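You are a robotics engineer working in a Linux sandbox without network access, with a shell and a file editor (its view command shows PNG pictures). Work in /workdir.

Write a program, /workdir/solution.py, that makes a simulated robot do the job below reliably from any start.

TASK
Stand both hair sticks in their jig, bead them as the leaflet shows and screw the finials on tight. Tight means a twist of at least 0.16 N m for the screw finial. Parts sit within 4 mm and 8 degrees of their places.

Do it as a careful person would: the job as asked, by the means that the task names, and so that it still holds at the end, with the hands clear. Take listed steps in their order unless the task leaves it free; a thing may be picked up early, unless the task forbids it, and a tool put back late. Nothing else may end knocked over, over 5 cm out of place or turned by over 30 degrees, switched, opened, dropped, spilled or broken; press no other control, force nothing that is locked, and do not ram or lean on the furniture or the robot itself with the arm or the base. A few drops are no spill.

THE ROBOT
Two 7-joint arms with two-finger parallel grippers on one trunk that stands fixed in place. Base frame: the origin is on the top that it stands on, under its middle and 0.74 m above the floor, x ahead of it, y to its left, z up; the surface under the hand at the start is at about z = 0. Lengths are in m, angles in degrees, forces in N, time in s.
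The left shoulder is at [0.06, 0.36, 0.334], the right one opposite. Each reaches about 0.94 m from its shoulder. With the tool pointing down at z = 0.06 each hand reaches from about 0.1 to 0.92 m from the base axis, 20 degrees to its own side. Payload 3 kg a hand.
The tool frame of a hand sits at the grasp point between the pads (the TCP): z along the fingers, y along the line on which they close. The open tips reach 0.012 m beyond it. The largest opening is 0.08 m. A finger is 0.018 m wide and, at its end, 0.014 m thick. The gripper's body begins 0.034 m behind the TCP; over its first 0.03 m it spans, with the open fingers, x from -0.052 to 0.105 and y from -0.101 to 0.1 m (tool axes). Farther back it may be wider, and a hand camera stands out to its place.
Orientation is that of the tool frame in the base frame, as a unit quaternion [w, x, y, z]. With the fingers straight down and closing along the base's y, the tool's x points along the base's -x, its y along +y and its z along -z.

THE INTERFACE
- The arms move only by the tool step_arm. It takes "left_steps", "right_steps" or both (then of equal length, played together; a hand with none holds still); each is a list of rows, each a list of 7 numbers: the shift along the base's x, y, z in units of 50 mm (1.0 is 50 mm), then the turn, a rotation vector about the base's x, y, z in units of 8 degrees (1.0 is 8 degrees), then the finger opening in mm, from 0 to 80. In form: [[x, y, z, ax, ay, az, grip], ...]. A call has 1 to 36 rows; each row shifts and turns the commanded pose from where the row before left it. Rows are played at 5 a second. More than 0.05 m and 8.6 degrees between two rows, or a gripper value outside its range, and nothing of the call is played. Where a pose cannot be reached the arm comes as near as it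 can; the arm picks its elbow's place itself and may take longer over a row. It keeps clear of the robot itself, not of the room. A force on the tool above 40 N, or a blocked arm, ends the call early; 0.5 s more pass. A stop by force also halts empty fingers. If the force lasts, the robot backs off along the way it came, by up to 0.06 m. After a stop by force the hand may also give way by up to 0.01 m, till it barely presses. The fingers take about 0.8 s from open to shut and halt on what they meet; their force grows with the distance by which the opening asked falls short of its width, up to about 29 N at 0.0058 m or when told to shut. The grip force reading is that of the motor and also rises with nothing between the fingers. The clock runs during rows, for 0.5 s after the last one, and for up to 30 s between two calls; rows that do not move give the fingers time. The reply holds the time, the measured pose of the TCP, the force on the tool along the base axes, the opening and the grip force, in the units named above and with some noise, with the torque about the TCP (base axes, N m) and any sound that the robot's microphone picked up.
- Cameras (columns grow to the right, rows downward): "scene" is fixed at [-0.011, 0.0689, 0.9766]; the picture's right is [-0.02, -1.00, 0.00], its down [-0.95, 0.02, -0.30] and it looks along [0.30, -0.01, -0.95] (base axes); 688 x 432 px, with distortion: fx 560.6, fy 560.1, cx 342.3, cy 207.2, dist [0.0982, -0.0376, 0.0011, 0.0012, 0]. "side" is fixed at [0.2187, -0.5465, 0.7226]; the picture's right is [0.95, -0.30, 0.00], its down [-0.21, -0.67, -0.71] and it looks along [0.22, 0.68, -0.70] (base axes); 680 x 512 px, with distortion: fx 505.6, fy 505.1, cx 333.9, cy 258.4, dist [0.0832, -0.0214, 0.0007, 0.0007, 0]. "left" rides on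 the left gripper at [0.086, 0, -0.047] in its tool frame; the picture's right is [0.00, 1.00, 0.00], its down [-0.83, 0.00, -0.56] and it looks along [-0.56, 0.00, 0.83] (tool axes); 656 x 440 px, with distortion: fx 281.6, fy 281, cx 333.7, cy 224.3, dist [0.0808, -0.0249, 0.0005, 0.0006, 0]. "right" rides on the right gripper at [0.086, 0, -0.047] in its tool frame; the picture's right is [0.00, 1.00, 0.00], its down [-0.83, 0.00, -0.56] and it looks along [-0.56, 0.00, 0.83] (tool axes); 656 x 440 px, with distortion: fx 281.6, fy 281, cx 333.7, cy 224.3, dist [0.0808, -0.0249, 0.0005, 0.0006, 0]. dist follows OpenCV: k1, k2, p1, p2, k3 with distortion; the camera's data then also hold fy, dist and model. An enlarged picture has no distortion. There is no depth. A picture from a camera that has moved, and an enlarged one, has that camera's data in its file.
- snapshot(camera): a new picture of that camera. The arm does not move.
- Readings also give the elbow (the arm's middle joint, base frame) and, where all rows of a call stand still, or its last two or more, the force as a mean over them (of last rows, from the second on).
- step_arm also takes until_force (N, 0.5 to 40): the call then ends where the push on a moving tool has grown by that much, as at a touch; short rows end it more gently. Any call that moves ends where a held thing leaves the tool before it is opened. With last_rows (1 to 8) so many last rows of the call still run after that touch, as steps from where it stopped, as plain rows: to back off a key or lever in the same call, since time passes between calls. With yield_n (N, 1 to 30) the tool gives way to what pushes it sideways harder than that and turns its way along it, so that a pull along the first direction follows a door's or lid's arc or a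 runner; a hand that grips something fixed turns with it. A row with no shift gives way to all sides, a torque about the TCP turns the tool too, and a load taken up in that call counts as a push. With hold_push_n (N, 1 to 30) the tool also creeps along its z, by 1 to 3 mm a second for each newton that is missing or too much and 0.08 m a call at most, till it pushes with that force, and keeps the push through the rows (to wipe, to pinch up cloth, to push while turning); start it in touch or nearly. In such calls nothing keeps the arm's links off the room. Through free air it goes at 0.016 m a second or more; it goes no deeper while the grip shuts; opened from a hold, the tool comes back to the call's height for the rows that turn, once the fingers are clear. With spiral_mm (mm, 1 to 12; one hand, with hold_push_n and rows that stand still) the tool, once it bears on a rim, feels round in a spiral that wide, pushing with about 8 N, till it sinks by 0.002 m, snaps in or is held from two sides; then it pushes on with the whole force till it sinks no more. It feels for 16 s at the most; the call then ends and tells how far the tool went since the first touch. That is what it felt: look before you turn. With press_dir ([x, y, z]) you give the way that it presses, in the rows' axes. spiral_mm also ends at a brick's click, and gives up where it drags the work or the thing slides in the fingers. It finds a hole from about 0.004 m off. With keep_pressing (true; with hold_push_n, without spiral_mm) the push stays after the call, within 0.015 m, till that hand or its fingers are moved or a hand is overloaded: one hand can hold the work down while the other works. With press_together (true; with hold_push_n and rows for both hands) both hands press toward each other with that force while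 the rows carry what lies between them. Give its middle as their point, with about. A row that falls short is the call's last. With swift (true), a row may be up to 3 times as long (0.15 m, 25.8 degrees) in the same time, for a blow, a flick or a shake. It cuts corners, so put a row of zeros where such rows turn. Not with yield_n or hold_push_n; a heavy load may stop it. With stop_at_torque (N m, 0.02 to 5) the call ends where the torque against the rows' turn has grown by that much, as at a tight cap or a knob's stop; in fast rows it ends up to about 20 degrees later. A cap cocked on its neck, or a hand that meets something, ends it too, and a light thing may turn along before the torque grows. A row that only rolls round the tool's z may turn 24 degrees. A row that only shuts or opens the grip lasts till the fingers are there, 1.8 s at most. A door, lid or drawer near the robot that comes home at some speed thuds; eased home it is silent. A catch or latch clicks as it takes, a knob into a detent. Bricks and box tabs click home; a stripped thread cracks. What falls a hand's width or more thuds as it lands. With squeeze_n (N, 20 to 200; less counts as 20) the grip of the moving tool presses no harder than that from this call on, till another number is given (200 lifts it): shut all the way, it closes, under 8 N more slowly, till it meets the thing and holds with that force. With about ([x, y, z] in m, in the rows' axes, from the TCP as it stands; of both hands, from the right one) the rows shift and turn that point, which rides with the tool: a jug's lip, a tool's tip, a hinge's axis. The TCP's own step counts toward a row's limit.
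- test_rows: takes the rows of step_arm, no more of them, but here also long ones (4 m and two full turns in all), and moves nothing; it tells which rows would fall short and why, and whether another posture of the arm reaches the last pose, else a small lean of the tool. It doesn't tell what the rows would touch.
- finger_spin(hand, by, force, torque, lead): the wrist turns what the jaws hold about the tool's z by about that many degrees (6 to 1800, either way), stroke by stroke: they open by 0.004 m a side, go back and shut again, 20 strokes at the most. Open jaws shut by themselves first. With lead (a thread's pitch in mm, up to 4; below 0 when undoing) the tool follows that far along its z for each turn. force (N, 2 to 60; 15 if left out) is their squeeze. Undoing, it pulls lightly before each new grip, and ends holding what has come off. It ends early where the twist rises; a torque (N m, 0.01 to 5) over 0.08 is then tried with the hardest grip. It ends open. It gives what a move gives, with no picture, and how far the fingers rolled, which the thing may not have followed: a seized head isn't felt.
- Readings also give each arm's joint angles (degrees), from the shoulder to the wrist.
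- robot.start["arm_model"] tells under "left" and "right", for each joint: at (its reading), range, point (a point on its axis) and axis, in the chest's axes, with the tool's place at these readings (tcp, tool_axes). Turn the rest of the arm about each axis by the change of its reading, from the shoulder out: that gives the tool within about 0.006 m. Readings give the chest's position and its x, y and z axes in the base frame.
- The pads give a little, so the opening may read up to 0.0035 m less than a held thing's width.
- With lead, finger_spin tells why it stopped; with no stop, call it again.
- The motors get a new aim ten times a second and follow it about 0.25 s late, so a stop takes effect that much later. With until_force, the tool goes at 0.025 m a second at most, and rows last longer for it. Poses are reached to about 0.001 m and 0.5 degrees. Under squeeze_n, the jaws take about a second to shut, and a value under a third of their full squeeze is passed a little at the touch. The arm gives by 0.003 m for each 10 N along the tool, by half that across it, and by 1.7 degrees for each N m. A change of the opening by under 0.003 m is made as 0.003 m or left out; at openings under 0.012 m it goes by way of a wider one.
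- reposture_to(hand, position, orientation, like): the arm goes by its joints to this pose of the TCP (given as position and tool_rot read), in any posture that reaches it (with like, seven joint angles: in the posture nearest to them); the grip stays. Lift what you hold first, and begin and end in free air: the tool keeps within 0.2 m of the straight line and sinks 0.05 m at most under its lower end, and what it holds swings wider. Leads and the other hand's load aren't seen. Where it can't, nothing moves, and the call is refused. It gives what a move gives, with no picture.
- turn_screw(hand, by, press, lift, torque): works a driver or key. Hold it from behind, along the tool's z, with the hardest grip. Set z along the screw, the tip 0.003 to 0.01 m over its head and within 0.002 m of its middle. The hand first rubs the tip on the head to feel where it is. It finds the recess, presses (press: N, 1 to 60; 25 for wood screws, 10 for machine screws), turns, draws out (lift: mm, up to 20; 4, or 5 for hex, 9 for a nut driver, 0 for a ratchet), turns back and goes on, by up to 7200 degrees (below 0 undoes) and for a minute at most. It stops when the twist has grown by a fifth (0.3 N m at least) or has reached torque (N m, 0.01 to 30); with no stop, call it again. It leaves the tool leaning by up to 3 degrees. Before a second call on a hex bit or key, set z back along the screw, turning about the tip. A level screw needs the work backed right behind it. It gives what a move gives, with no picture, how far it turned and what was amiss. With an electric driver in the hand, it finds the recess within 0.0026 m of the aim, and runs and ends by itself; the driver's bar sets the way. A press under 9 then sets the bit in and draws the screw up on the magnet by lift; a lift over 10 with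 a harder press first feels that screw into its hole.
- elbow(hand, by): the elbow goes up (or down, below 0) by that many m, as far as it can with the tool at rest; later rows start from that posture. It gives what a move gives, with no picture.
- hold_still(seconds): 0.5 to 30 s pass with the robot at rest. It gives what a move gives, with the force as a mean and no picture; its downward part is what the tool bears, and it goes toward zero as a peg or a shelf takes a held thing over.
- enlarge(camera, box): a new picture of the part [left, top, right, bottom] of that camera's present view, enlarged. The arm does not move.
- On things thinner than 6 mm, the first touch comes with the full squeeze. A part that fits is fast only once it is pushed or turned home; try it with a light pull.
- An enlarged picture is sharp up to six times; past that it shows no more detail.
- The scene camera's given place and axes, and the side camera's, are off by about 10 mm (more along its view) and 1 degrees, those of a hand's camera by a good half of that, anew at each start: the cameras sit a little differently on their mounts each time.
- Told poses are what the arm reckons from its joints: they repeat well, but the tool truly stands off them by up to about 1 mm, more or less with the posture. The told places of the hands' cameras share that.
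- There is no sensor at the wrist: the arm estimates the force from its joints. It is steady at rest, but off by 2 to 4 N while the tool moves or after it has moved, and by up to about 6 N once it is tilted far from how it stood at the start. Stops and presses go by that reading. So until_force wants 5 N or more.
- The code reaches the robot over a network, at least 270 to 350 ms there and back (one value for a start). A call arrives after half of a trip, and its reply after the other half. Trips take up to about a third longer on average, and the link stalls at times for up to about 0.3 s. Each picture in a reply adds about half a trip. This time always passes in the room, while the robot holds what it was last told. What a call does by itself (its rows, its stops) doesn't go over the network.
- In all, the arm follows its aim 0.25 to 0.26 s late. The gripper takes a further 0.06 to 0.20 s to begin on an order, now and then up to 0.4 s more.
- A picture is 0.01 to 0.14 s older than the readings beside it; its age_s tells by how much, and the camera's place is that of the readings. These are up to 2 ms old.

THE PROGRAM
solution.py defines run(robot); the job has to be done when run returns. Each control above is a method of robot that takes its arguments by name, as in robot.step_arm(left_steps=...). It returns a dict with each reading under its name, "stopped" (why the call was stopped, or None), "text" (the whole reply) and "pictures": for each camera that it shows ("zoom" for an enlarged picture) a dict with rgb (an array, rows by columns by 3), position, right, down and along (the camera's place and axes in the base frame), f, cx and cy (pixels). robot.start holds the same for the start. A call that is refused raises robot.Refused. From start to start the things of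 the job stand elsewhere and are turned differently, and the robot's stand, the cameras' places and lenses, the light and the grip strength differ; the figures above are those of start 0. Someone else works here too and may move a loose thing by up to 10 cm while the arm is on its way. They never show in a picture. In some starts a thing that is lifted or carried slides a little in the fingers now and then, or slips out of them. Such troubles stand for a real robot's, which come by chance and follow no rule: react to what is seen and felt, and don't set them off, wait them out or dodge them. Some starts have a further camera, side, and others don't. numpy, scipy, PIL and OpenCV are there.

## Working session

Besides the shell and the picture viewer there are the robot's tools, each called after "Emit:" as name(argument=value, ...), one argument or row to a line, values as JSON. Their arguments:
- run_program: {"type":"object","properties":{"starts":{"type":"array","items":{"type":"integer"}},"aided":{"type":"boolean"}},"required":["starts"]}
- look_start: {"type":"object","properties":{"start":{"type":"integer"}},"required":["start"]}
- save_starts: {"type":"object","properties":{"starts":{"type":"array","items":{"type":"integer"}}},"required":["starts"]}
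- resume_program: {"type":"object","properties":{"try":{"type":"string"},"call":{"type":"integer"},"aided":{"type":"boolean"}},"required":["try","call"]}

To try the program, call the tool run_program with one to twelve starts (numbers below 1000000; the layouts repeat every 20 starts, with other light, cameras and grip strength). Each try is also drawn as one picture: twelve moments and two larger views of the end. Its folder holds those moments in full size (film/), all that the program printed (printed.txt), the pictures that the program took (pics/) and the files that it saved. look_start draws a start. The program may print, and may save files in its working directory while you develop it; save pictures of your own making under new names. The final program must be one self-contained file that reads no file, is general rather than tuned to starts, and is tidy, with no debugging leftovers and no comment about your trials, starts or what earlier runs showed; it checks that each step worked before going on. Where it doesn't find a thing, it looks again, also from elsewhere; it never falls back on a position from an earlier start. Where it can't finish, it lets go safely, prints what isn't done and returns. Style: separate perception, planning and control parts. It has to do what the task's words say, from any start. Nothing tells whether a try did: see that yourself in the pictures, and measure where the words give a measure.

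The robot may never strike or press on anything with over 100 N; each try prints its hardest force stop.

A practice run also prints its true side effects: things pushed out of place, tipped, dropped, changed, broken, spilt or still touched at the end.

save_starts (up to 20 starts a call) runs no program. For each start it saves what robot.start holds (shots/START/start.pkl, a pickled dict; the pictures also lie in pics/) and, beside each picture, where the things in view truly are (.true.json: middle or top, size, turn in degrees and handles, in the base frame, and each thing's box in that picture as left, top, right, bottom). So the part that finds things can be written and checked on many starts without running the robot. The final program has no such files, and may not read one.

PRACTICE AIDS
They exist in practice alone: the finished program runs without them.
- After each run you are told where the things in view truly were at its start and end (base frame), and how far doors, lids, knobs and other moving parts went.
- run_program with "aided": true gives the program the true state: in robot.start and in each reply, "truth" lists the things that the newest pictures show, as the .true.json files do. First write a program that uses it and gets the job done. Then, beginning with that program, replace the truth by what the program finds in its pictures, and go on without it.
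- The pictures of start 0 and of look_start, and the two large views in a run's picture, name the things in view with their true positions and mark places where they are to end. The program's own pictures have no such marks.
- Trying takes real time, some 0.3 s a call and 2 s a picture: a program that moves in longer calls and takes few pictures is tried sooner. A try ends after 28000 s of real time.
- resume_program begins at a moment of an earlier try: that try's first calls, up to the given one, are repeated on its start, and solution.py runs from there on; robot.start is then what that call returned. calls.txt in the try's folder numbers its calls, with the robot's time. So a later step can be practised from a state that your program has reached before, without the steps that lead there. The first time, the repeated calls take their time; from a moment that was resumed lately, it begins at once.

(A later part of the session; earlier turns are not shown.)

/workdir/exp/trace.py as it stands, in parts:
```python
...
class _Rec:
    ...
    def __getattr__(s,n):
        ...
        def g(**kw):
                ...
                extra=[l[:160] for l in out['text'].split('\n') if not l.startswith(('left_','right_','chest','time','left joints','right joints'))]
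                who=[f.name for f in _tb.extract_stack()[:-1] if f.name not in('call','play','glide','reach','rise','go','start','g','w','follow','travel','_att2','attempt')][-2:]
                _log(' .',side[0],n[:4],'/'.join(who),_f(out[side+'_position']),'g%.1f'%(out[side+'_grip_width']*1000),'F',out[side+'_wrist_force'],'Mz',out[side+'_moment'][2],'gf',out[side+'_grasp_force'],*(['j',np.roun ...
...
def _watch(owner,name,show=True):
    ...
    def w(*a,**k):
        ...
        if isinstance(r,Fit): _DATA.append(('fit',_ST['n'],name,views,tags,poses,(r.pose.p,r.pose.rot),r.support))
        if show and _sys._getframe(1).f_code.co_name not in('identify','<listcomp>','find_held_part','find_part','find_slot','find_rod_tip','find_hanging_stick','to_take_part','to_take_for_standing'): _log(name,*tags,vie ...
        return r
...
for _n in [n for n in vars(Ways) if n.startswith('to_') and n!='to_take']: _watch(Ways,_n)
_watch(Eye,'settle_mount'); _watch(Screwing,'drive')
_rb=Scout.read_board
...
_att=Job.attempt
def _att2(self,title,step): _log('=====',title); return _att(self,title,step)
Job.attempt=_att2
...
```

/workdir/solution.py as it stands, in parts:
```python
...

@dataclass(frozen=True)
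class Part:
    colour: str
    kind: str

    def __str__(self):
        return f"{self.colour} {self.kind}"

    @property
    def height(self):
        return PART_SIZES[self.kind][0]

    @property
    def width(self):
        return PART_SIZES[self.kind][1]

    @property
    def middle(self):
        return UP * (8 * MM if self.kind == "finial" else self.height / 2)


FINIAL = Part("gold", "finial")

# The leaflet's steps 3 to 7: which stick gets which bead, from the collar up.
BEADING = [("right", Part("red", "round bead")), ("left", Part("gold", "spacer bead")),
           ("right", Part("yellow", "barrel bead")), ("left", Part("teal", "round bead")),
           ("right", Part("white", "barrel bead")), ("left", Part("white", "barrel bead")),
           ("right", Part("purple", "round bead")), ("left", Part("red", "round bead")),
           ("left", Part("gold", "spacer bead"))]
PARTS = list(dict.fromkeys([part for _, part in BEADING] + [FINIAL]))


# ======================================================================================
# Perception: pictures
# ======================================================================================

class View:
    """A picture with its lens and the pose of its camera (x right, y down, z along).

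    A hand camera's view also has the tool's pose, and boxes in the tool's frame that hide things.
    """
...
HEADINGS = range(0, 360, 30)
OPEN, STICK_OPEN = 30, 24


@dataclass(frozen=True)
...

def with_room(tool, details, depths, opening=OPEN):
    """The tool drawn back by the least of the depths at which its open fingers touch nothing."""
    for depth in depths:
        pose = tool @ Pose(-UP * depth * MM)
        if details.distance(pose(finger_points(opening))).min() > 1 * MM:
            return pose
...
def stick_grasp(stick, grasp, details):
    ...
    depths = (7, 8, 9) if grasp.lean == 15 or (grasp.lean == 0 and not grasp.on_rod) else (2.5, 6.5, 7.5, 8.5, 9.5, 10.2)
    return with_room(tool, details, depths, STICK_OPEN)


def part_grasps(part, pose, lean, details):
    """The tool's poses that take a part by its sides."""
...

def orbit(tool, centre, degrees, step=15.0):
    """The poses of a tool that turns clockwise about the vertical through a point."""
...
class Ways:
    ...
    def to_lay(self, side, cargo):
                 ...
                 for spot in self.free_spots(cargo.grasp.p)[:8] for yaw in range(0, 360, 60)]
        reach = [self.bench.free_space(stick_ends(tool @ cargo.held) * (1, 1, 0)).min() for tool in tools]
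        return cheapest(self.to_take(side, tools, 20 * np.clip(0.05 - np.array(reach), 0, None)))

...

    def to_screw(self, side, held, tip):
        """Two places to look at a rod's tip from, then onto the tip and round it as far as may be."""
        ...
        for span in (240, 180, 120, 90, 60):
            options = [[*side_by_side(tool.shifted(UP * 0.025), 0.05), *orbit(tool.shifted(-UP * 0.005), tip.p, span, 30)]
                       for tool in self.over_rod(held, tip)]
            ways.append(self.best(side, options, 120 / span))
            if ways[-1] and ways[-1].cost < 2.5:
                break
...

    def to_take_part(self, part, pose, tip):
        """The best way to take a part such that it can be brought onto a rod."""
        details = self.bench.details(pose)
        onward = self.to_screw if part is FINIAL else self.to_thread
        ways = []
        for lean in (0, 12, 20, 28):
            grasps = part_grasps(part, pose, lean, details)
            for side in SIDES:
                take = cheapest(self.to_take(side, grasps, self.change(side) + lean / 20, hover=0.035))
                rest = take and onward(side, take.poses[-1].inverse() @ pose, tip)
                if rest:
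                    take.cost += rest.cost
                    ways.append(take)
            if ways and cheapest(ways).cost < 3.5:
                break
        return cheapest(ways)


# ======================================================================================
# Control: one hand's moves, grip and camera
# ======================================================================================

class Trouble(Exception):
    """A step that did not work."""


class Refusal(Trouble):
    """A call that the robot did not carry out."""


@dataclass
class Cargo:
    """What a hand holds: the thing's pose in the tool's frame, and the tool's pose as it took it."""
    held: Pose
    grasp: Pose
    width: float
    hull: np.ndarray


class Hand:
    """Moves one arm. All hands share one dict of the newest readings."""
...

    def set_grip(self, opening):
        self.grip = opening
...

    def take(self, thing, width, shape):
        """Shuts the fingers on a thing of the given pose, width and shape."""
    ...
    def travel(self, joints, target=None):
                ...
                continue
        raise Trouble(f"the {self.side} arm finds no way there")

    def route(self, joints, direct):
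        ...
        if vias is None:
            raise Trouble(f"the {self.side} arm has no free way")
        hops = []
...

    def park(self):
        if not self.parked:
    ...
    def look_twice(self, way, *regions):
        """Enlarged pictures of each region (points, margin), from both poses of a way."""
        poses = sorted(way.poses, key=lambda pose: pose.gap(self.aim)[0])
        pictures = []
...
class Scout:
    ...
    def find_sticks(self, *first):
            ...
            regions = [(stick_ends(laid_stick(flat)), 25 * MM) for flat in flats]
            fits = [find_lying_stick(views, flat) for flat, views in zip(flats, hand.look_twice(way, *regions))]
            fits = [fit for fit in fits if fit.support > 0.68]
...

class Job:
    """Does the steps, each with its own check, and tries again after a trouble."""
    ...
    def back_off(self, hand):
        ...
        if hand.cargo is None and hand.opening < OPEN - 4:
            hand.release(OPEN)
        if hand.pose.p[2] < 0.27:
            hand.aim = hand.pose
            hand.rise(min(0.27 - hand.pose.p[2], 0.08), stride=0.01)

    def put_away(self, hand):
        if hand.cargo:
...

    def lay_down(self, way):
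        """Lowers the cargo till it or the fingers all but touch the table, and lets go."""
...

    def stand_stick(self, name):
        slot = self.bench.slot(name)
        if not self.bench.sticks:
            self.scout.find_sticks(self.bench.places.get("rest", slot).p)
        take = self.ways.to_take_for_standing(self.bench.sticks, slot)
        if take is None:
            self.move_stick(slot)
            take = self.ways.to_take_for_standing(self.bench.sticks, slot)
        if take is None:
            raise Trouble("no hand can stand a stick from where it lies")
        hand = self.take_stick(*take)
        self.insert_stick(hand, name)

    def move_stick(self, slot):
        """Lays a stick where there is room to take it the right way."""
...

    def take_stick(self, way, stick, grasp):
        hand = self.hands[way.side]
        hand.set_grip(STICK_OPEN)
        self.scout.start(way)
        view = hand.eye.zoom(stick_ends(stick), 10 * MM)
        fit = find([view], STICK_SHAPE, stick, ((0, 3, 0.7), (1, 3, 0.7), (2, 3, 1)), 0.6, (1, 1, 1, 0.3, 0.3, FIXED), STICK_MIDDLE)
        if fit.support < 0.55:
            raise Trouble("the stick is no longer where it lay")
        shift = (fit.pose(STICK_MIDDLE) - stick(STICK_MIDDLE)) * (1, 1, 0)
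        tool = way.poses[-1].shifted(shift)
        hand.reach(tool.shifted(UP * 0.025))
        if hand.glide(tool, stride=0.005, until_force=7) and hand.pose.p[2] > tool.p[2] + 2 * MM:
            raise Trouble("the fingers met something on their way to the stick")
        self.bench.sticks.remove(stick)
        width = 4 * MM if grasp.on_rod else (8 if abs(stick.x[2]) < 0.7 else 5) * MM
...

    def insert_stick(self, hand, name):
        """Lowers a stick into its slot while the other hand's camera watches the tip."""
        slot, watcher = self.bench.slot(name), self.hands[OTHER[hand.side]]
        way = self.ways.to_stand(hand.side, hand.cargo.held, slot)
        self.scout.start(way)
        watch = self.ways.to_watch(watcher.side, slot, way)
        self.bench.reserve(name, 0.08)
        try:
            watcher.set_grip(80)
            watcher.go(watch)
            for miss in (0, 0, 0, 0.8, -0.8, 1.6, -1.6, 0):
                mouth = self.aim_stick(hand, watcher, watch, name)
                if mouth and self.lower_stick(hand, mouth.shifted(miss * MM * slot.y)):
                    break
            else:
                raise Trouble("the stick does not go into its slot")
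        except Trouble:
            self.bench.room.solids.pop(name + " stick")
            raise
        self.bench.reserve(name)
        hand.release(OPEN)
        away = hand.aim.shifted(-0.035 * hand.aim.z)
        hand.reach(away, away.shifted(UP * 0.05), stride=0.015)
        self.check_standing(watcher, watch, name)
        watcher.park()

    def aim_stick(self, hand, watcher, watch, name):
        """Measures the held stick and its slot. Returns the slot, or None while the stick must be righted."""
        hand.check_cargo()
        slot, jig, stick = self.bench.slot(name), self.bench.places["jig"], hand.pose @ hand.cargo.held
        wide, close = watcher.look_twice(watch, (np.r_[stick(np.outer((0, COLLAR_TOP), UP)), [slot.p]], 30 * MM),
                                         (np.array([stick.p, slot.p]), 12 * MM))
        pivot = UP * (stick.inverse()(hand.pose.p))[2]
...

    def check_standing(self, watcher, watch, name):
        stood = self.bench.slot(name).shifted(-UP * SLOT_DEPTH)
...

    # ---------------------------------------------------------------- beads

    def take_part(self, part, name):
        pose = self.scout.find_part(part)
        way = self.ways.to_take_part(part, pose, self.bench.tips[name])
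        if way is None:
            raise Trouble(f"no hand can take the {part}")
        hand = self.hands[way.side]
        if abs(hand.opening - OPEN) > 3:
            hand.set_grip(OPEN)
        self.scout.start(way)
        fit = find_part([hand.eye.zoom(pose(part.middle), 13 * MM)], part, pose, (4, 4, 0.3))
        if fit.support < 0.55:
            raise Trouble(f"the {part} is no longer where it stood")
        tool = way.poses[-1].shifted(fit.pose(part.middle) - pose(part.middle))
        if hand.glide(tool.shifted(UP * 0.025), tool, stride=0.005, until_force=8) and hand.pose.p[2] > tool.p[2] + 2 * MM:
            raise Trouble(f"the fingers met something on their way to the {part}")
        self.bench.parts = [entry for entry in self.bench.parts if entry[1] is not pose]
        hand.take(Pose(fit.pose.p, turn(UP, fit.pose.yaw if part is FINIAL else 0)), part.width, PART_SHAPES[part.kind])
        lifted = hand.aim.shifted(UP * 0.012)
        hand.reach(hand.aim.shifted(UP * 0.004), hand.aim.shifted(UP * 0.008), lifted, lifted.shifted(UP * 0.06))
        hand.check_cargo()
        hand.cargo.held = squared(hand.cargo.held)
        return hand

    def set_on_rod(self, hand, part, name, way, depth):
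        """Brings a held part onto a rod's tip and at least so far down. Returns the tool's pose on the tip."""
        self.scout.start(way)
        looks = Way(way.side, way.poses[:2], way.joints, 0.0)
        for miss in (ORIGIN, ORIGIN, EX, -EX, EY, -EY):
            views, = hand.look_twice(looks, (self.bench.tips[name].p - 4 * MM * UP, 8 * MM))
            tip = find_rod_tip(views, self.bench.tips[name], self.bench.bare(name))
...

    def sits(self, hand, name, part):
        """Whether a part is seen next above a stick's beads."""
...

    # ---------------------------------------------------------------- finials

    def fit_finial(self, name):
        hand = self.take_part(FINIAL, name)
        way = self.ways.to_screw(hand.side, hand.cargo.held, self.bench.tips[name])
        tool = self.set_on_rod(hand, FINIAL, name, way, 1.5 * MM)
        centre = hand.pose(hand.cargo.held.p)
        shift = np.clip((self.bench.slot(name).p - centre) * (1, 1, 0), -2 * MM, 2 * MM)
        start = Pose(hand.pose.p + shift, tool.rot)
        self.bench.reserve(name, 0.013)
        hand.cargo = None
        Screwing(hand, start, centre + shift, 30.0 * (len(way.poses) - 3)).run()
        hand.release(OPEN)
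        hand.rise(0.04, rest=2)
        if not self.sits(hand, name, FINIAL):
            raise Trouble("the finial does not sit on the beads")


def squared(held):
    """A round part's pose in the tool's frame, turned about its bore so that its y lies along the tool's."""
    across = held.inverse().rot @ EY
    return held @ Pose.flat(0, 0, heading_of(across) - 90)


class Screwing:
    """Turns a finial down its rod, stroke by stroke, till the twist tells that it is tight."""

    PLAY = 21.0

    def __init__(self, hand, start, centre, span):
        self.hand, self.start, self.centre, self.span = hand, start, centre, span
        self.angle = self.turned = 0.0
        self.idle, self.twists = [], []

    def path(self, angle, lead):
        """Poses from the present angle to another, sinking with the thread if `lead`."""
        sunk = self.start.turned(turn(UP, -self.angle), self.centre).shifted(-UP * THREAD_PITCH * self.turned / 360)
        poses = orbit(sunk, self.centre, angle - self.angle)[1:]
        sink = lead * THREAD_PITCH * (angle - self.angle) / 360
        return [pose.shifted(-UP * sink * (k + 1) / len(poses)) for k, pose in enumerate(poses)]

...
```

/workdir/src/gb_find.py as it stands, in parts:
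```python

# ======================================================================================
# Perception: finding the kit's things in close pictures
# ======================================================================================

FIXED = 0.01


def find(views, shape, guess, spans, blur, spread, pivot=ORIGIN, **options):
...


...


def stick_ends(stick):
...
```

View /workdir/tmp/m.png

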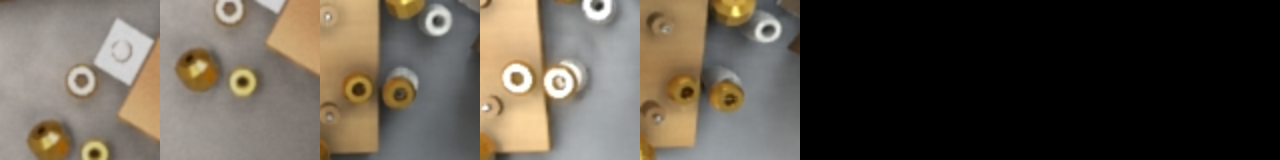

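```bash
cd /workdir; python3 - <<'E'
exec(open('ed.py').read())
# ---------------- ways
sub('j_ways','''def with_room(tool, details, depths, opening=OPEN):
    """The tool drawn back by the least of the depths at which its open fingers touch nothing."""
    for depth in depths:
        pose = tool @ Pose(-UP * depth * MM)
''','''def with_room(tool, details, back, depths, opening):
    """The tool drawn back by the least of the depths at which its open fingers touch nothing."""
    for depth in depths:
        pose = tool.shifted(back * depth * MM)
''')
sub('j_ways','with_room(tool, details, depths, STICK_OPEN)','with_room(tool, details, -tool.z, depths, STICK_OPEN)')
between('j_ways','def part_grasps','def orbit','''def part_grasps(part, pose, headings, lean, details):
    """The tool's poses that take a part by its sides."""
    depths = np.arange({"spacer bead": 6, "finial": 3}.get(part.kind, 4), 9.5)
    tools = [with_room(tool_pose(pose(part.middle), heading, -lean), details, UP, depths, OPEN) for heading in headings]
    return [tool for tool in tools if tool]


''')
sub('j_ways','''OPEN, STICK_OPEN = 30, 24
''','''LEANS = 0, 12, 20, 28
OPEN, STICK_OPEN = 30, 24
''')
sub('j_ways','''        reach = [self.bench.free_space(stick_ends(tool @ cargo.held) * (1, 1, 0)).min() for tool in tools]
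''','''        reach = [self.bench.free_space((tool @ cargo.held)(cargo.hull) * (1, 1, 0)).min() for tool in tools]
''')
between('j_ways','    def to_take_part',None,'''    def to_take_part(self, part, pose, tip):
        """The best way to take a part such that it can be brought onto a rod, and the part's pose for that."""
        details = self.bench.details(pose)
        onward = self.to_screw if part is FINIAL else self.to_thread
        ends = [pose] if part is FINIAL else [pose, pose.turned(turn(pose.y, 180), pose(part.middle))]
        if abs(pose.z[2]) > 0.97:
            ends = [max(ends, key=lambda end: end.z[2])]
            choices = [(HEADINGS, lean, lean / 20) for lean in LEANS]
        else:
            choices = [([heading_of(pose.z) + back], lean, 0.0) for lean in (0, 35, 20, -18, 45) for back in (0, 180)]
        best, least = None, BARRED
        for headings, lean, extra in choices:
            grasps = part_grasps(part, pose, headings, lean, details)
            for side in SIDES:
                take = cheapest(self.to_take(side, grasps, self.change(side) + extra, hover=0.035))
                for end in ends if take else ():
                    held = take.poses[-1].inverse() @ end
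                    rest = held.z[2] < 0.4 and take.cost < least and onward(side, held, tip)
                    if rest and take.cost + rest.cost < least:
                        best, least = (take, end), take.cost + rest.cost
            if least < 3.5:
                break
        return best

    def to_fetch_part(self, part, pose):
        """The best way to take a part anyhow."""
        details = self.bench.details(pose)
        headings = heading_of(pose.z) + np.arange(0, 360, 15)
        grasps = [tool for lean in (0, 20, 35) for tool in part_grasps(part, pose, headings, lean, details)]
        return cheapest(way for side in SIDES for way in self.to_take(side, grasps, hover=0.035))

    def to_tighten(self, tip):
        """A way to screw a finial that sits on a rod's tip, with either hand."""
        ways = []
        for lean in LEANS:
            held = tool_pose(FINIAL.middle + 3 * MM * UP, 0, -lean).inverse()
            ways += [self.to_screw(side, held, tip, self.change(side) + lean / 20) for side in SIDES]
            if cheapest(ways) and cheapest(ways).cost < 2.5:
                break
        return cheapest(ways)
''')
sub('j_ways','def to_screw(self, side, held, tip):','def to_screw(self, side, held, tip, extra=0.0):')
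sub('j_ways','''options, 120 / span))
            if ways[-1] and ways[-1].cost < 2.5:''','''options, extra + 120 / span))
            if ways[-1] and ways[-1].cost < extra + 2.5:''')
# ---------------- bench
sub('ib_bench','''        self.tips = {}
''','''        self.drops = []
        self.tips = {}
''')
sub('ib_bench','''    def bare(self, name):''','''    def vacate(self, name):
        self.room.solids.pop(name + " stick", None)

    def seat(self, name):
        """Where the next part's foot comes to rest on a standing stick."""
        tip = self.tips[name].p
        return Pose(tip + unit(self.slot(name).p - tip) * self.bare(name))

    def bare(self, name):''')
# ---------------- hand
sub('k_control','sorted(way.poses, key','sorted(way.poses[:2], key')
sub('k_control','from both poses of a way','from the first two poses of a way')
sub('k_control','''    def park(self):''','''    def shun_way(self):
        """Makes later plans prefer other postures than the one last gone to."""
        if self.way:
            self.planner.shunned[self.side].append(self.way.joints)

    def forget(self):
        self.planner.shunned[self.side], self.carried_to = [], None

    def park(self):''')
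sub('k_control','''    def take(self, thing''','''    def open_to(self, opening):
        if abs(self.opening - opening) > 3:
            self.set_grip(opening)

    def take(self, thing''')
sub('k_control','''    def set_grip(self''','''    def descend(self, tool):
        """Brings the open fingers down round a thing, feeling for what may be in the way."""
        if self.glide(tool, stride=0.005, until_force=8) and self.pose.gap(tool)[0] > 2.5 * MM:
            raise Trouble(f"the {self.side} fingers met something on their way down")

    def withdraw(self):
        """Takes the open fingers away from a standing stick: back where they lean, and up."""
        away = self.aim.shifted(-0.035 * self.aim.z)
        self.reach(away, away.shifted(UP * 0.05 * (1 + self.aim.z[2])), stride=0.015, rest=2)

    def set_grip(self''')
# ---------------- perception helpers
open('src/gb_find.py','a').write('''

def grounded(pose, shape, height, eye):
    """A shape's pose moved along the line of sight till it rests at a height, if it nearly does."""
    gap = pose(np.concatenate(shape.pieces))[:, 2].min() - height
    sight = unit(pose.p - eye)
    return pose.shifted(-gap * sight / sight[2]) if abs(gap) < 4 * MM else pose


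def find_standing_stick(views, guess):
    return find(views, STOOD_SHAPE, guess, ((0, 4, 1), (1, 4, 1), (2, 8, 1)), 0.7, (2, 2, 2, 1, 1, 5), UP * COLLAR_TOP)


def find_stick_again(view, guess):
    spans = (0, 3, 0.7), (1, 3, 0.7), (2, 3, 1)
    return find([view], STICK_SHAPE, guess, spans, 0.6, (1, 1, 1, 0.3, 0.3, FIXED), STICK_MIDDLE)


def find_part_again(view, part, guess):
    """A part that has at most been shifted a little on what it rests on."""
    fit = find_part([view], part, guess, (4, 4, 0.3) if abs(guess.z[2]) > 0.97 else (3, 3, 3))
    middle = guess(part.middle)
    return Fit(guess.shifted(view.at_height(view.project(fit.pose(part.middle)), middle[2]) - middle), fit.support)


def find_seated_part(views, part, seat):
    """A part on a standing stick; a finial may still be some turns above its seat."""
    if part is FINIAL:
        return find_part(views, part, seat.shifted(2.5 * MM * UP), (3, 3, 3.5))
    return find_part(views, part, seat, (3, 3, 0.5))
''')
open('src/l_scout.py','w').write('''

# ======================================================================================
# Control: looking round
# ======================================================================================

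class Scout:
    """Moves the hands to look at things, and enters what they see in the bench."""

    def __init__(self, robot, hands, ways):
        self.robot, self.hands, self.ways, self.bench = robot, hands, ways, ways.bench
        self.fixed = [name for name in robot.start["pictures"] if name not in SIDES]

    def park(self, side):
        """Parks an arm; the other one goes first where it is in the way."""
        try:
            self.hands[side].park()
        except NoWay:
            self.hands[OTHER[side]].park()
            self.hands[side].park()

    def start(self, way, opening=None):
        """Parks the other arm and brings a way's own to its first pose."""
        if way is None:
            raise Trouble("neither arm can reach there")
        self.park(OTHER[way.side])
        hand = self.hands[way.side]
        if opening:
            hand.open_to(opening)
        hand.go(way)
        return hand

    def fixed_views(self):
        return [View(self.robot.snapshot(camera=name)["pictures"][name]) for name in self.fixed]

    def overviews(self):
        """Lists of views of the whole table, each from other places than the last."""
        for side in SIDES:
            self.park(side)
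        yield [hand.eye.look() for hand in self.hands.values()]
        yield self.fixed_views()
        for y in (0.0, 0.35, -0.25, 0.7):
            way = self.ways.to_look(np.array([0.33, y, 0.0]), 0.5, (90, 75))
            if way:
                yield [self.start(way).eye.look()] + self.fixed_views()

    def survey(self, names):
        """Finds the larger things; views of the hands count for more, as their cameras' places are known."""
        wanted = list(names)
        for views in self.overviews():
            for name in list(wanted):
                hits = [hit for view in views for hit in search(view, name)]
                score, flat = max(hits, key=lambda hit: hit[0], default=(0, None))
                if score > (0.87 if name == "jig" else 0):
                    self.bench.place(name, level_jig(flat) if name == "jig" else flat)
                    wanted.remove(name)
            if not wanted:
                return
        if set(wanted) - {"rest"} - set(self.bench.places):
            raise Trouble("cannot find the " + " or the ".join(wanted))

    def measure_jig(self):
        jig = self.bench.places["jig"]
        for elevations in ((70, 56), (90, 45), (62, 80)):
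            way = self.ways.to_look(jig.p, 0.22, elevations, apart=0.1)
            views, = self.start(way).look_twice(way, (jig(JIG_SHAPE.points), 20 * MM))
            fit = find_jig(views, jig)
            if fit.support > 0.75:
                return self.bench.place("jig", fit.pose)
        raise Trouble("cannot make out the jig")

    def tour(self, firsts, distance, elevations):
        """Looks at the table round the given points, then all round the jig. Yields area, way and view."""
        jig = self.bench.places["jig"].p * (1, 1, 0)
        firsts = [point * (1, 1, 0) for point in firsts]
        tiles = [jig + (x, y, 0) for y in (0.0, 0.22, -0.22, 0.42, -0.42) for x in (0.08, -0.12, 0.26)]
        for area in firsts + sorted(tiles, key=lambda tile: np.linalg.norm(tile - firsts[0])):
            way = self.ways.to_look(area, distance, elevations)
            if way:
                yield area, way, self.start(way).eye.look()

    def find_sticks(self, *firsts):
        """Finds at least one lying stick."""
        for area, way, view in self.tour(firsts, 0.3, (90, 70)):
            for _, rest in search(view, "rest", area, 0.2)[:1]:
                self.bench.place("rest", rest)
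            flats = stick_candidates(view, area)[:3]
            regions = [(stick_ends(laid_stick(flat)), 25 * MM) for flat in flats]
            pairs = self.hands[way.side].look_twice(way, *regions) if flats else []
            fits = [fit for fit in map(find_lying_stick, pairs, flats) if fit.support > 0.68]
            for fit in sorted(fits, key=lambda fit: fit.support):
                self.bench.lay_stick(fit.pose)
            if fits:
                return
        raise Trouble("cannot find a stick")

    def read_board(self):
        """Finds the bead board and what stands on its pegs."""
        for elevations in ((62, 54), (75,), (48, 68)):
            board = self.bench.places["board"]
            way = self.ways.to_look(board.p, 0.27, elevations)
            hand = self.start(way)
            found = search(hand.eye.look(), "board", board.p, 0.2)
            if not found:
                self.survey(["board"])
                continue
            self.bench.place("board", found[0][1])
            if found[0][1].gap(board)[0] < 0.04:
                pegs = found[0][1](PEGS)
                views, = hand.look_twice(way, (pegs, 22 * MM))
                found = [identify(views, Pose(peg)) for peg in pegs]
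                self.bench.parts = [(part, fit.pose) for part, fit in filter(None, found)]
                return
        raise Trouble("cannot make out the bead board")

    def find_stray(self, part):
        """Finds a part that lies anywhere on the table."""
        for area, way, view in self.tour([*self.bench.drops[:2], self.bench.places["board"].p], 0.32, (68, 55)):
            spots = stray_candidates(view, part, self.bench.resting_spots(area))
            for spot in [spot for spot in spots if self.bench.in_sight(spot, view.pose.p)][:5]:
                fit = find_stray_part([self.hands[way.side].eye.zoom(spot, 16 * MM)], part, spot)
                if fit.support > 0.7:
                    pose = self.measure_stray(part, fit.pose, view.pose.p)
                    if pose:
                        return self.bench.parts.append((part, pose))
                    break

    def measure_stray(self, part, rough, eye):
        """A stray part's pose from two close views, or None."""
        shape, height = PART_SHAPES[part.kind], self.bench.ground(rough(part.middle)[None])[0]
        middle = grounded(rough, shape, height, eye)(part.middle)
        for elevations in ((62, 72), (48, 85)):
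            way = self.ways.to_look(middle, 0.21, elevations, apart=0.1)
            if way:
                views, = self.start(way).look_twice(way, (middle, 18 * MM))
                fit = find_stray_part(views, part, middle)
                if fit.support > 0.72:
                    return grounded(fit.pose, shape, height, (views[0].pose.p + views[1].pose.p) / 2)
        return None

    def find_part(self, part):
        """The pose of a loose part."""
        for look in (None, self.read_board, partial(self.find_stray, part)):
            if look:
                look()
            for known, pose in self.bench.parts:
                if known == part:
                    return pose
        raise Trouble(f"cannot find a {part}")

    def study(self, points):
        """Two close views from the side of some points over the jig."""
        way = self.ways.to_look(points.mean(0), 0.22, (35, 50), apart=0.09)
        return self.start(way).look_twice(way, (points, 16 * MM))[0]

    def stands(self, name, look=None):
        """Whether a stick stands on the bottom of a slot; `look` gives views of some points."""
        self.bench.reserve(name)
        stood = self.bench.slot(name).shifted(-UP * SLOT_DEPTH)
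        fit = find_standing_stick((look or self.study)(stood(np.outer((SLOT_DEPTH, STICK_LENGTH), UP))), stood)
        if fit.support < 0.45 or abs(fit.pose.p[2] - stood.p[2]) > 4 * MM:
            self.bench.vacate(name)
            return False
        self.bench.tips[name] = Pose(fit.pose(UP * STICK_LENGTH))
        return True

    def bears(self, name, part, look=None):
        """Whether a part sits next above a stick's beads; `look` gives views of some points."""
        seat = self.bench.seat(name)
        if find_seated_part((look or self.study)(seat(part.middle)[None]), part, seat).support < 0.55:
            return False
        if part is FINIAL:
            self.bench.reserve(name, 0.018)
        else:
            self.bench.beads[name].append(part)
        return True


def level_jig(flat):
    return Pose.flat(*flat.p[:2], flat.yaw % 180, JIG_HEIGHT)
''')
sub('k_control','''@dataclass
class Cargo:''','''class NoWay(Trouble):
    """A posture that an arm cannot get to from where it is."""


@dataclass
class Cargo:''')
sub('k_control','raise Trouble(f"the {self.side} arm finds no way there")','raise NoWay(f"the {self.side} arm finds no way there")')
sub('k_control','raise Trouble(f"the {self.side} arm has no free way")','raise NoWay(f"the {self.side} arm has no free way")')
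between('m_job','\n\n# ======================================================================================\n# Control: looking round','\n\n# ======================================================================================\n# Control: the steps','')
between('m_job','class Job:','    def lay_down(self','''@dataclass
class Step:
    """A step of the job: how to do it, and how to see whether it is done after all."""
    title: str
    do: object
    done: object = None


class Job:
    """Does the steps, each with its own check, and tries again after a trouble."""

    TRIES = 7

    def __init__(self, robot):
        readings = dict(robot.start)
        planner = Planner(robot.start)
        self.hands = {side: Hand(robot, side, readings, planner) for side in SIDES}
        self.bench = Bench(planner.room)
        self.ways = Ways(planner, self.bench, readings)
        self.scout = Scout(robot, self.hands, self.ways)

    def steps(self):
        yield Step("look at the bench", self.prepare)
        for name in SLOTS:
            yield Step(f"stand the {name} stick", partial(self.stand_stick, name), partial(self.scout.stands, name))
        for name, part in BEADING:
            yield Step(f"thread a {part} on the {name} stick",
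                       partial(self.thread_bead, name, part), partial(self.scout.bears, name, part))
        for name in SLOTS:
            yield Step(f"start a finial on the {name} stick",
                       partial(self.start_finial, name), partial(self.scout.bears, name, FINIAL))
            yield Step(f"screw the {name} finial tight", partial(self.tighten_finial, name))

    def attempt(self, step):
        """Whether a step was done in the end."""
        for hand in self.hands.values():
            hand.forget()
        for troubles in range(self.TRIES):
            try:
                if not (troubles and step.done and step.done()):
                    step.do()
                return True
            except Trouble as trouble:
                print(f"Trouble at '{step.title}': {trouble}")
                for hand in self.hands.values():
                    hand.shun_way()
                self.clear_hands()
        return False

    def clear_hands(self):
        """Frees the hands from the work, puts down what they hold and parks them."""
        for act in (self.back_off, self.put_away, lambda hand: self.scout.park(hand.side)):
            for hand in sorted(self.hands.values(), key=lambda hand: hand.cargo is not None):
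                try:
                    act(hand)
                except Trouble as trouble:
                    print(f"Trouble at clearing the hands: {trouble}")
        for hand in self.hands.values():
            if hand.carried_to is not None:
                self.bench.drops.insert(0, hand.carried_to)
                hand.carried_to = None
        self.bench.sticks, self.bench.parts = [], []

    def back_off(self, hand):
        """Raises a hand that is near the work; an empty one lets go first."""
        hand.aim = hand.pose
        if hand.cargo is None and not hand.parked:
            hand.open_to(max(hand.opening, OPEN))
            if hand.pose.p[2] < 0.24:
                hand.withdraw()
        elif hand.pose.p[2] < 0.27:
            hand.rise(min(0.27 - hand.pose.p[2], 0.08), stride=0.01)

    def put_away(self, hand):
        if hand.cargo:
            hand.check_cargo()
            self.lay_down(self.ways.to_lay(hand.side, hand.cargo))

''')
between('m_job','    def stand_stick(self','    def move_stick','''    def stand_stick(self, name):
        slot = self.bench.slot(name)
        if not self.bench.sticks:
            self.scout.find_sticks(self.bench.places.get("rest", slot).p, *self.bench.drops[:2])
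        take = self.ways.to_take_for_standing(self.bench.sticks, slot)
        if take is None:
            self.move_stick(slot)
            take = self.ways.to_take_for_standing(self.bench.sticks, slot)
        if take is None:
            raise Trouble("no hand can stand a stick from where it lies")
        self.insert_stick(self.take_stick(*take), name)

''')
between('m_job','    def take_stick(self','        self.bench.sticks.remove','''    def take_stick(self, way, stick, grasp):
        hand = self.scout.start(way, STICK_OPEN)
        fit = find_stick_again(hand.eye.zoom(stick_ends(stick), 10 * MM), stick)
        if fit.support < 0.55:
            raise Trouble("the stick is no longer where it lay")
        shift = (fit.pose(STICK_MIDDLE) - stick(STICK_MIDDLE)) * (1, 1, 0)
        tool = way.poses[-1].shifted(shift)
        hand.reach(tool.shifted(UP * 0.025))
        hand.descend(tool)
''')
between('m_job','    def insert_stick(self','    def aim_stick','''    def insert_stick(self, hand, name):
        """Lowers a stick into its slot while the other hand's camera watches the tip."""
        slot, watcher = self.bench.slot(name), self.hands[OTHER[hand.side]]
        for _ in range(3):
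            way = self.ways.to_stand(hand.side, hand.cargo.held, slot)
            self.scout.start(way)
            watch = self.ways.to_watch(watcher.side, slot, way)
            if watch:
                break
            hand.shun_way()
        self.bench.reserve(name, 0.08)
        try:
            watcher.open_to(80)
            watcher.go(watch)
            for miss in (0, 0, 0, 0.8, -0.8, 1.6, -1.6, 0):
                mouth = self.aim_stick(hand, watcher, watch, name)
                if mouth and self.lower_stick(hand, mouth.shifted(miss * MM * slot.y)):
                    break
            else:
                raise Trouble("the stick does not go into its slot")
        except Trouble:
            if hand.cargo:
                self.bench.vacate(name)
            raise
        self.bench.reserve(name)
        hand.release(OPEN)
        hand.withdraw()
        if not self.scout.stands(name, lambda points: watcher.look_twice(watch, (points, 12 * MM))[0]):
            self.bench.reserve(name)
            raise Trouble("the stick does not stand in its slot")

''')
between('m_job','    def check_standing','    def set_on_rod','''    # ---------------------------------------------------------------- beads

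    def take_part(self, part, name):
        """Takes a part such that it can be brought onto a rod; where it lies badly, moves it first."""
        for _ in range(2):
            pose = self.scout.find_part(part)
            take = self.ways.to_take_part(part, pose, self.bench.tips[name])
            if take:
                return self.grasp_part(part, *take)
            hand = self.grasp_part(part, self.ways.to_fetch_part(part, pose), pose)
            self.put_away(hand)
            self.bench.drops.insert(0, hand.carried_to)
        raise Trouble(f"no hand can bring the {part} to the rod")

    def grasp_part(self, part, way, pose):
        hand = self.scout.start(way, OPEN)
        fit = find_part_again(hand.eye.zoom(pose(part.middle), 13 * MM), part, pose)
        if fit.support < 0.55:
            raise Trouble(f"the {part} is no longer where it was")
        hand.descend(way.poses[-1].shifted(fit.pose.p - pose.p), via=0.025)
        self.bench.forget_part(pose(part.middle))
        hand.take(fit.pose, part.width, PART_SHAPES[part.kind])
        hand.reach(*(hand.aim.shifted(UP * lift * MM) for lift in (4, 8, 12, 72)))
        hand.check_cargo()
        return hand

''')
sub('k_control','''    def descend(self, tool):
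        """Brings the open fingers down round a thing, feeling for what may be in the way."""
        if self.glide(tool, stride=0.005, until_force=8) and self.pose.gap(tool)[0] > 2.5 * MM:
''','''    def descend(self, tool):
        """Brings the open fingers down round a thing, feeling for what may be in the way."""
        stopped = self.glide(tool.shifted(UP * 0.025), tool, stride=0.005, until_force=8)
        if stopped and self.pose.gap(tool)[0] > 2.5 * MM:
''')
sub('m_job',', via=0.025)',')')
sub('m_job','''        hand.reach(tool.shifted(UP * 0.025))
        hand.descend(tool)''','''        hand.reach(tool.shifted(UP * 0.03))
        hand.descend(tool)''')
sub('ib_bench','''    def slot(self, name):''','''    def forget_part(self, middle):
        self.parts = [(part, pose) for part, pose in self.parts if np.linalg.norm(pose(part.middle) - middle) > 5 * MM]

    def slot(self, name):''')
sub('ib_bench','''            if pose.gap(taken)[0] > 5 * MM:
                half''','''            if pose is not taken:
                half''')
sub('m_job','''        looks = Way(way.side, way.poses[:2], way.joints, 0.0)
''','')
sub('m_job','hand.look_twice(looks,','hand.look_twice(way,')
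sub('m_job','''        hand.release(OPEN)
        hand.reach(tool.shifted(UP * 0.03), rest=2)
        if not self.sits(hand, name, part):
            raise Trouble(f"the {part} does not sit on the stick")
        self.bench.beads[name].append(part)
''','''        self.leave_on_rod(hand, name, part, tool)

    def leave_on_rod(self, hand, name, part, tool):
        """Lets go of a part, goes up past the tool's pose on the rod's tip, and sees that the part sits."""
        hand.release(OPEN)
        hand.rise(tool.p[2] + 0.03 - hand.aim.p[2], rest=2)
        if not self.scout.bears(name, part, lambda points: [hand.eye.zoom(points, 15 * MM)]):
            raise Trouble(f"the {part} does not sit on the stick")
''')
between('m_job','    def sits(self',None,'''    # ---------------------------------------------------------------- finials

    def start_finial(self, name):
        hand = self.take_part(FINIAL, name)
        way = self.ways.to_screw(hand.side, hand.cargo.held, self.bench.tips[name])
        tool = self.set_on_rod(hand, FINIAL, name, way, 1.5 * MM)
        screwing = Screwing(hand, way, hand.pose(hand.cargo.held.p), self.bench.slot(name).p)
        self.bench.reserve(name, 0.018)
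        hand.cargo = None
        screwing.start_thread()
        self.leave_on_rod(hand, name, FINIAL, tool)

    def tighten_finial(self, name):
        tip, seat = self.bench.tips[name], self.bench.seat(name)
        way = self.ways.to_tighten(tip)
        hand = self.scout.start(way, OPEN)

        def foot():
            fit = find_seated_part(hand.look_twice(way, (seat(FINIAL.middle), 16 * MM))[0], FINIAL, seat)
            if fit.support < 0.55:
                raise Trouble("cannot make out the finial on its stick")
            return fit.pose.p

        first = foot()
        tool = way.poses[2].shifted(first - tip.p + STARTED * UP)
        hand.descend(tool)
        Screwing(hand, way, first, self.bench.slot(name).p).tighten()
        hand.release(OPEN)
        hand.rise(0.03)
        hand.reach(*orbit(hand.aim, first, wrap(heading_of(hand.aim.y) - heading_of(tool.y) + 90) % 360 - 90)[1:], swing=15, swift=True)
        if foot()[2] > seat.p[2] + 2.2 * MM:
            raise Trouble("the finial is not down on the beads")


class Screwing:
    """Turns a finial down its rod, stroke by stroke, from the pose in which the hand is."""

    PLAY, STEP, STEPS = 21.0, 6.0, 6

    def __init__(self, hand, way, foot, slot):
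        righting = np.clip((slot - foot) * (1, 1, 0), -2 * MM, 2 * MM)
        self.hand, self.start, self.centre = hand, hand.aim.shifted(righting), foot + righting
        self.span = ORBIT_STEP * (len(way.poses) - 3)
        self.angle = self.sunk = 0.0

    def move(self, angle, **options):
        """Turns the hand to an angle of its span; while it grips, it sinks with the thread."""
        now = self.start.turned(turn(UP, -self.angle), self.centre).shifted(-UP * self.sunk)
        poses = orbit(now, self.centre, angle - self.angle)
        sinks = np.linspace(0, THREAD_PITCH * (angle - self.angle) / 360 * (self.hand.grip == 0), len(poses))
        self.hand.reach(*(pose.shifted(-UP * sink) for pose, sink in zip(poses, sinks)), **options)
        self.angle, self.sunk = angle, self.sunk + sinks[-1]

    def sweep(self, angle):
        self.move(angle, swing=15, swift=True, rest=2)

    def grip(self):
        self.hand.set_grip(0)
        if not 15 < self.hand.opening < 21:
            raise Trouble("the finial is not between the fingers")

    def feel(self, way):
        """The mean twist over some small steps forward or back; each reading is off by an amount of its own."""
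        twists = []
        for _ in range(self.STEPS):
            self.move(self.angle + way * self.STEP, swing=4)
            twists.append(self.hand.twist)
        return np.mean(twists)

    def start_thread(self):
        """Gives a held finial its first turn."""
        self.sweep(self.span)
        while self.sunk < 0.6 * THREAD_PITCH:
            self.hand.set_grip(OPEN)
            self.sweep(0)
            self.grip()
            self.sweep(self.span)

    def tighten(self):
        """Turns on till strokes in a row take more than the twist asked for, then eases the stick in its slot."""
        idle, loaded = [], []
        while self.sunk < 10 * THREAD_PITCH and len(loaded) < 50:
            self.grip()
            self.sweep(self.span - self.STEPS * self.STEP)
            loaded.append(self.feel(1))
            twists = np.array(loaded) - np.mean(idle or loaded)
            if len(twists) > 3 and (twists[-2:].min() > TIGHT + 0.04 or twists[-4:].mean() > TIGHT + 0.02):
                return self.move(self.angle - self.PLAY, swing=4, rest=2)
            self.hand.set_grip(OPEN)
            if len(idle) < 4:
                idle.append(self.feel(-1))
            self.sweep(max(self.span - 120, 0) if twists[-1] > TIGHT else 0)
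        raise Trouble("the finial does not come tight")


def run(robot):
    job = Job(robot)
    steps = list(job.steps())
    while steps and job.attempt(steps[0]):
        steps.pop(0)
    job.clear_hands()
    print("Not done: " + "; ".join(step.title for step in steps) if steps else "Both hair sticks are done.")
''')
sub('m_job','''        Screwing(hand, way, first, self.bench.slot(name).p).tighten()
        hand.release(OPEN)
        hand.rise(0.03)
        hand.reach(*orbit(hand.aim, first, wrap(heading_of(hand.aim.y) - heading_of(tool.y) + 90) % 360 - 90)[1:], swing=15, swift=True)
''','''        Screwing(hand, way, first, self.bench.slot(name).p).tighten()
        hand.rise(0.03)
''')
sub('m_job','''                return self.move(self.angle - self.PLAY, swing=4, rest=2)
''','''                self.move(self.angle - self.PLAY, swing=4, rest=2)
                self.hand.set_grip(OPEN)
                return self.sweep(0)
''')
sub('j_ways','tip.p, span, 30)]','tip.p, span, ORBIT_STEP)]')
sub('j_ways','tool.shifted(-UP * 0.005)','tool.shifted(-UP * STARTED)')
sub('j_ways','''OPEN, STICK_OPEN = 30, 24
''','''OPEN, STICK_OPEN = 30, 24
ORBIT_STEP, STARTED = 30, 5 * MM
''')
sub('gb_find','''    across = turn_onto(expected.y * np.sign(expected.y[1] + 1e-9), EY)
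    guess = nudged(expected, np.zeros(6), part.middle).turned(across, expected(part.middle))
    guess = guess.shifted(-EY * guess(part.middle)[1])
''','''    bore = unit(expected.z * (1, 0, 1))
    guess = Pose(expected(part.middle) * (1, 0, 1), np.array([np.cross(EY, bore), EY, bore]).T) @ Pose(-part.middle)
''')
# trace
s=open('exp/trace.py').read()
s=s.replace("_watch(Screwing,'drive')","_watch(Screwing,'feel')").replace("def _att2(self,title,step): _log('=====',title); return _att(self,title,step)","def _att2(self,step): _log('=====',step.title); return _att(self,step)")
s=s.replace("'find_hanging_stick','to_take_part',","'find_hanging_stick','find_part_again','find_seated_part','find_standing_stick','find_stick_again','to_tighten','to_take_part',").replace("'follow','travel'","'hop','travel'")
open('exp/trace.py','w').write(s)
E
python3 build.py trace; python3 -m pyflakes solution.py 2>/dev/null | head; grep -n "def details" -A6 src/ib_bench.py | head -3; for k in "find \[" ; do grep -h -A1 "check_standing" runs/017*/trace.txt | grep -o "sup [0-9.]*" | sort | head -3; done; grep -h -A1 "thread_bead (" runs/017*/trace.txt | grep "find_part" | grep -o "sup [0-9.]*" | sort | head -8 | tr '\n' ' '
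```

```text
65:    def details(self, taken):
66-        """The room as the fingers meet it, without the thing at the pose that is to be taken."""
67-        room = self.room.without("board", "rest")
sup 0.72
sup 0.87
sup 0.92
sup 0.74 sup 0.77 sup 0.77 sup 0.81 sup 0.83 sup 0.84 sup 0.84 sup 0.84 
```

```bash
cd /workdir; nproc; python3 - <<'E'
exec(open('ed.py').read())
sub('k_control','away.shifted(UP * 0.05 * (1 + self.aim.z[2]))','away.shifted(UP * 0.05)')
sub('k_control','"""Takes the open fingers away from a standing stick: back where they lean, and up."""','"""Takes the open fingers away from the work: back along the tool, then up."""')
between('m_job','    def back_off(self','    def put_away','''    def back_off(self, hand):
        """Raises a hand that is at the work; an empty one lets go first."""
        hand.aim = hand.pose
        if hand.cargo:
            hand.rise(np.clip(0.27 - hand.pose.p[2], 0, 0.08), stride=0.01)
        elif self.bench.room.distance(hand.pose.p) < 0.03:
            hand.open_to(max(hand.opening, OPEN))
            hand.withdraw()

''')
E
cat > tmp/w3.py <<'E'
exec(open('tmp/w.py').read())
import sys
for s in map(int,sys.argv[1:]):
    t0=time.time(); pl,b,ways,rd=setup(s); b.sticks_=b.sticks; out=f'{s:2d} '
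    for n in SLOTS:
        tk=ways.to_take_for_standing(b.sticks,b.slot(n)); 
        if tk:
            w=ways.to_stand(tk[0].side,tk[0].poses[-1].inverse()@tk[1],b.slot(n)); rd[w.side+'_joint angles']=w.joints
            wa=ways.to_watch(OTHER[w.side],b.slot(n),w); rd[w.side+'_joint angles']=Planner.RESTING
            out+=f'S {tk[0].side[0]}{tk[0].cost:.1f}+{w.cost:.1f}+{wa.cost if wa else 99:.1f} '; b.sticks.remove(tk[1])
        else: out+='S none '
        b.reserve(n); b.tips[n]=Pose(b.slot(n).p+UP*0.129)
    b.sticks=[]
    K={'screw finial':FINIAL,'round bead':PARTS[0],'spacer bead':PARTS[1],'barrel bead':PARTS[2]}
    b.parts=[(K[t['name']],Pose((*t['centre'][:2],0.02))) for t in truth(s) if t['name'] in K]
    out+='| '
    for p,pose in b.parts:
        r=[ways.to_take_part(p,pose,b.tips[n]) for n in SLOTS]
        out+=p.kind[0]+('NONE' if None in r else f'{max(x[0].cost for x in r):.1f}')+' '
    for n in SLOTS: b.reserve(n,0.018)
    for n in SLOTS:
        w=ways.to_tighten(b.tips[n]); out+='| T '+(f'{w.side[0]}{w.cost:.1f} {30*(len(w.poses)-3)} {angle_between(w.poses[0].z,-UP):.0f} ' if w else 'NONE ')
    print(out,f'{time.time()-t0:.0f}s',flush=True)
E
for g in "0 1 2 3 4" "5 6 7 8 9" "10 11 12 13 14" "15 16 17 18 19"; do OMP_NUM_THREADS=1 python3 - $g < tmp/w3.py > tmp/o_${g%% *}.txt 2>&1 & done; wait; cat tmp/o_0.txt tmp/o_5.txt tmp/o_10.txt tmp/o_15.txt
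```

```text
2
 0 S r0.9+0.3+1.6 S l1.5+0.6+1.7 | s0.5 r0.4 b1.0 r0.9 s0.4 r0.5 b0.3 b0.3 r0.7 f0.4 f1.0 | T r1.0 240 0 | T r1.0 240 0  70s
 1 S r1.0+0.3+2.2 S r1.4+1.3+2.7 | s2.1 rNONE b2.3 r0.8 sNONE r1.6 bNONE b2.1 r1.1 f1.7 f8.5 | T l1.1 240 0 | T r1.0 240 0  106s
 2 S l0.4+0.3+1.6 S l0.4+0.6+1.7 | s0.4 r0.4 b1.3 r0.4 s0.4 r2.1 b0.4 b0.5 r0.4 f1.8 f0.4 | T l0.9 240 0 | T r1.0 240 0  86s
 3 S r0.8+0.3+2.3 S l2.8+0.3+2.2 | s0.7 r1.8 b2.3 r0.3 s0.4 r3.6 b0.3 b1.1 r1.0 f1.2 f0.4 | T l1.1 240 0 | T r1.0 240 0  92s
 4 S r1.0+0.3+1.8 S r2.8+0.3+2.3 | s1.3 r3.7 b0.7 r2.1 s0.5 r1.5 b0.5 b0.6 r2.4 f3.9 f1.7 | T l1.0 240 0 | T r1.0 240 0  89s
 5 S none S none | s0.7 r1.7 b2.1 r1.5 s0.4 r1.3 b0.3 b0.8 r0.9 f0.4 f0.4 | T l1.1 240 0 | T r1.0 240 0  66s
 6 S l1.0+0.2+2.2 S l1.6+0.7+2.8 | s2.9 r2.9 bNONE r2.2 s2.8 rNONE b2.2 b4.3 r2.5 f5.0 f2.5 | T l5.9 60 28 | T l4.3 120 20  254s
 7 S l0.8+0.3+1.5 S l1.4+0.3+1.8 | s0.8 r0.5 b1.2 r0.8 s0.4 r1.2 b0.3 b0.5 r0.8 f0.4 f0.4 | T l0.9 240 0 | T r1.0 240 0  67s
 8 S r1.6+1.4+2.8 S l1.8+1.4+3.1 | s0.4 r1.6 b2.0 r0.4 s0.7 r1.3 b0.4 b0.4 r0.4 f0.5 f0.5 | T l0.9 240 0 | T r1.0 240 0  44s
 9 S r1.5+1.4+5.4 S l2.5+1.4+3.2 | s0.4 r6.9 b1.2 r0.4 s0.6 r0.6 b0.4 b0.3 r1.5 f1.9 f0.4 | T l1.2 240 0 | T r1.0 240 0  33s
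10 S l2.5+4.4+1.6 S none | s0.4 r2.6 b1.1 r0.3 s0.8 r0.4 b0.3 b0.4 r1.5 f0.4 f0.4 | T r1.0 240 0 | T r1.0 240 0  62s
11 S l0.9+0.3+1.5 S l1.3+0.6+1.6 | s0.7 r0.7 b1.3 r0.7 s0.4 r1.4 b0.4 b0.5 r0.9 f0.5 f0.4 | T l0.9 240 0 | T l1.0 240 0  77s
12 S l2.3+0.4+2.0 S l2.4+1.4+2.7 | s3.2 rNONE b7.9 r2.2 s4.6 rNONE b2.9 b6.8 r2.4 fNONE f1.9 | T l5.2 90 20 | T l3.7 120 12  218s
13 S r1.1+0.3+3.6 S r4.2+2.0+1.8 | s1.2 r3.8 b1.0 r1.5 s0.7 r2.1 b0.3 b0.5 r2.7 f2.2 f0.6 | T r1.0 240 0 | T r1.0 240 0  80s
14 S r1.0+0.3+2.3 S l2.6+0.6+2.2 | s0.4 r2.0 b1.5 r0.4 s0.6 r1.2 b0.5 b0.3 r0.4 f0.5 f0.9 | T l1.1 240 0 | T r1.0 240 0  33s
15 S l0.9+0.3+2.4 S l1.7+0.7+2.4 | s0.4 r0.5 b1.2 r0.4 s0.4 r2.1 b0.4 b0.7 r0.7 f1.1 f0.4 | T l1.0 240 0 | T r1.1 240 0  86s
16 S r1.7+0.3+2.3 S r1.6+1.4+99.0 | s1.5 r0.4 b1.0 r0.7 s0.4 r1.1 b0.3 b0.3 r0.6 f0.4 f0.8 | T l1.1 240 0 | T r1.0 240 0  72s
17 S r2.8+0.3+1.7 S none | s0.4 r0.4 b1.4 r0.9 s0.4 r1.1 b0.3 b0.3 r0.6 f0.4 f1.4 | T r1.0 240 0 | T r1.0 240 0  72s
18 S r2.1+0.3+1.7 S l1.9+1.4+3.1 | s0.7 r0.7 b2.3 r0.4 s0.5 r1.5 b0.3 b0.8 r1.0 f0.5 f0.4 | T l0.9 240 0 | T r1.0 240 0  74s
19 S r0.7+0.3+2.7 S l2.7+0.3+2.1 | s0.5 r3.4 b2.0 r0.3 s1.2 r2.9 b0.4 b1.1 r2.0 f1.2 f0.4 | T l1.2 240 0 | T r1.0 240 0  97s
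```

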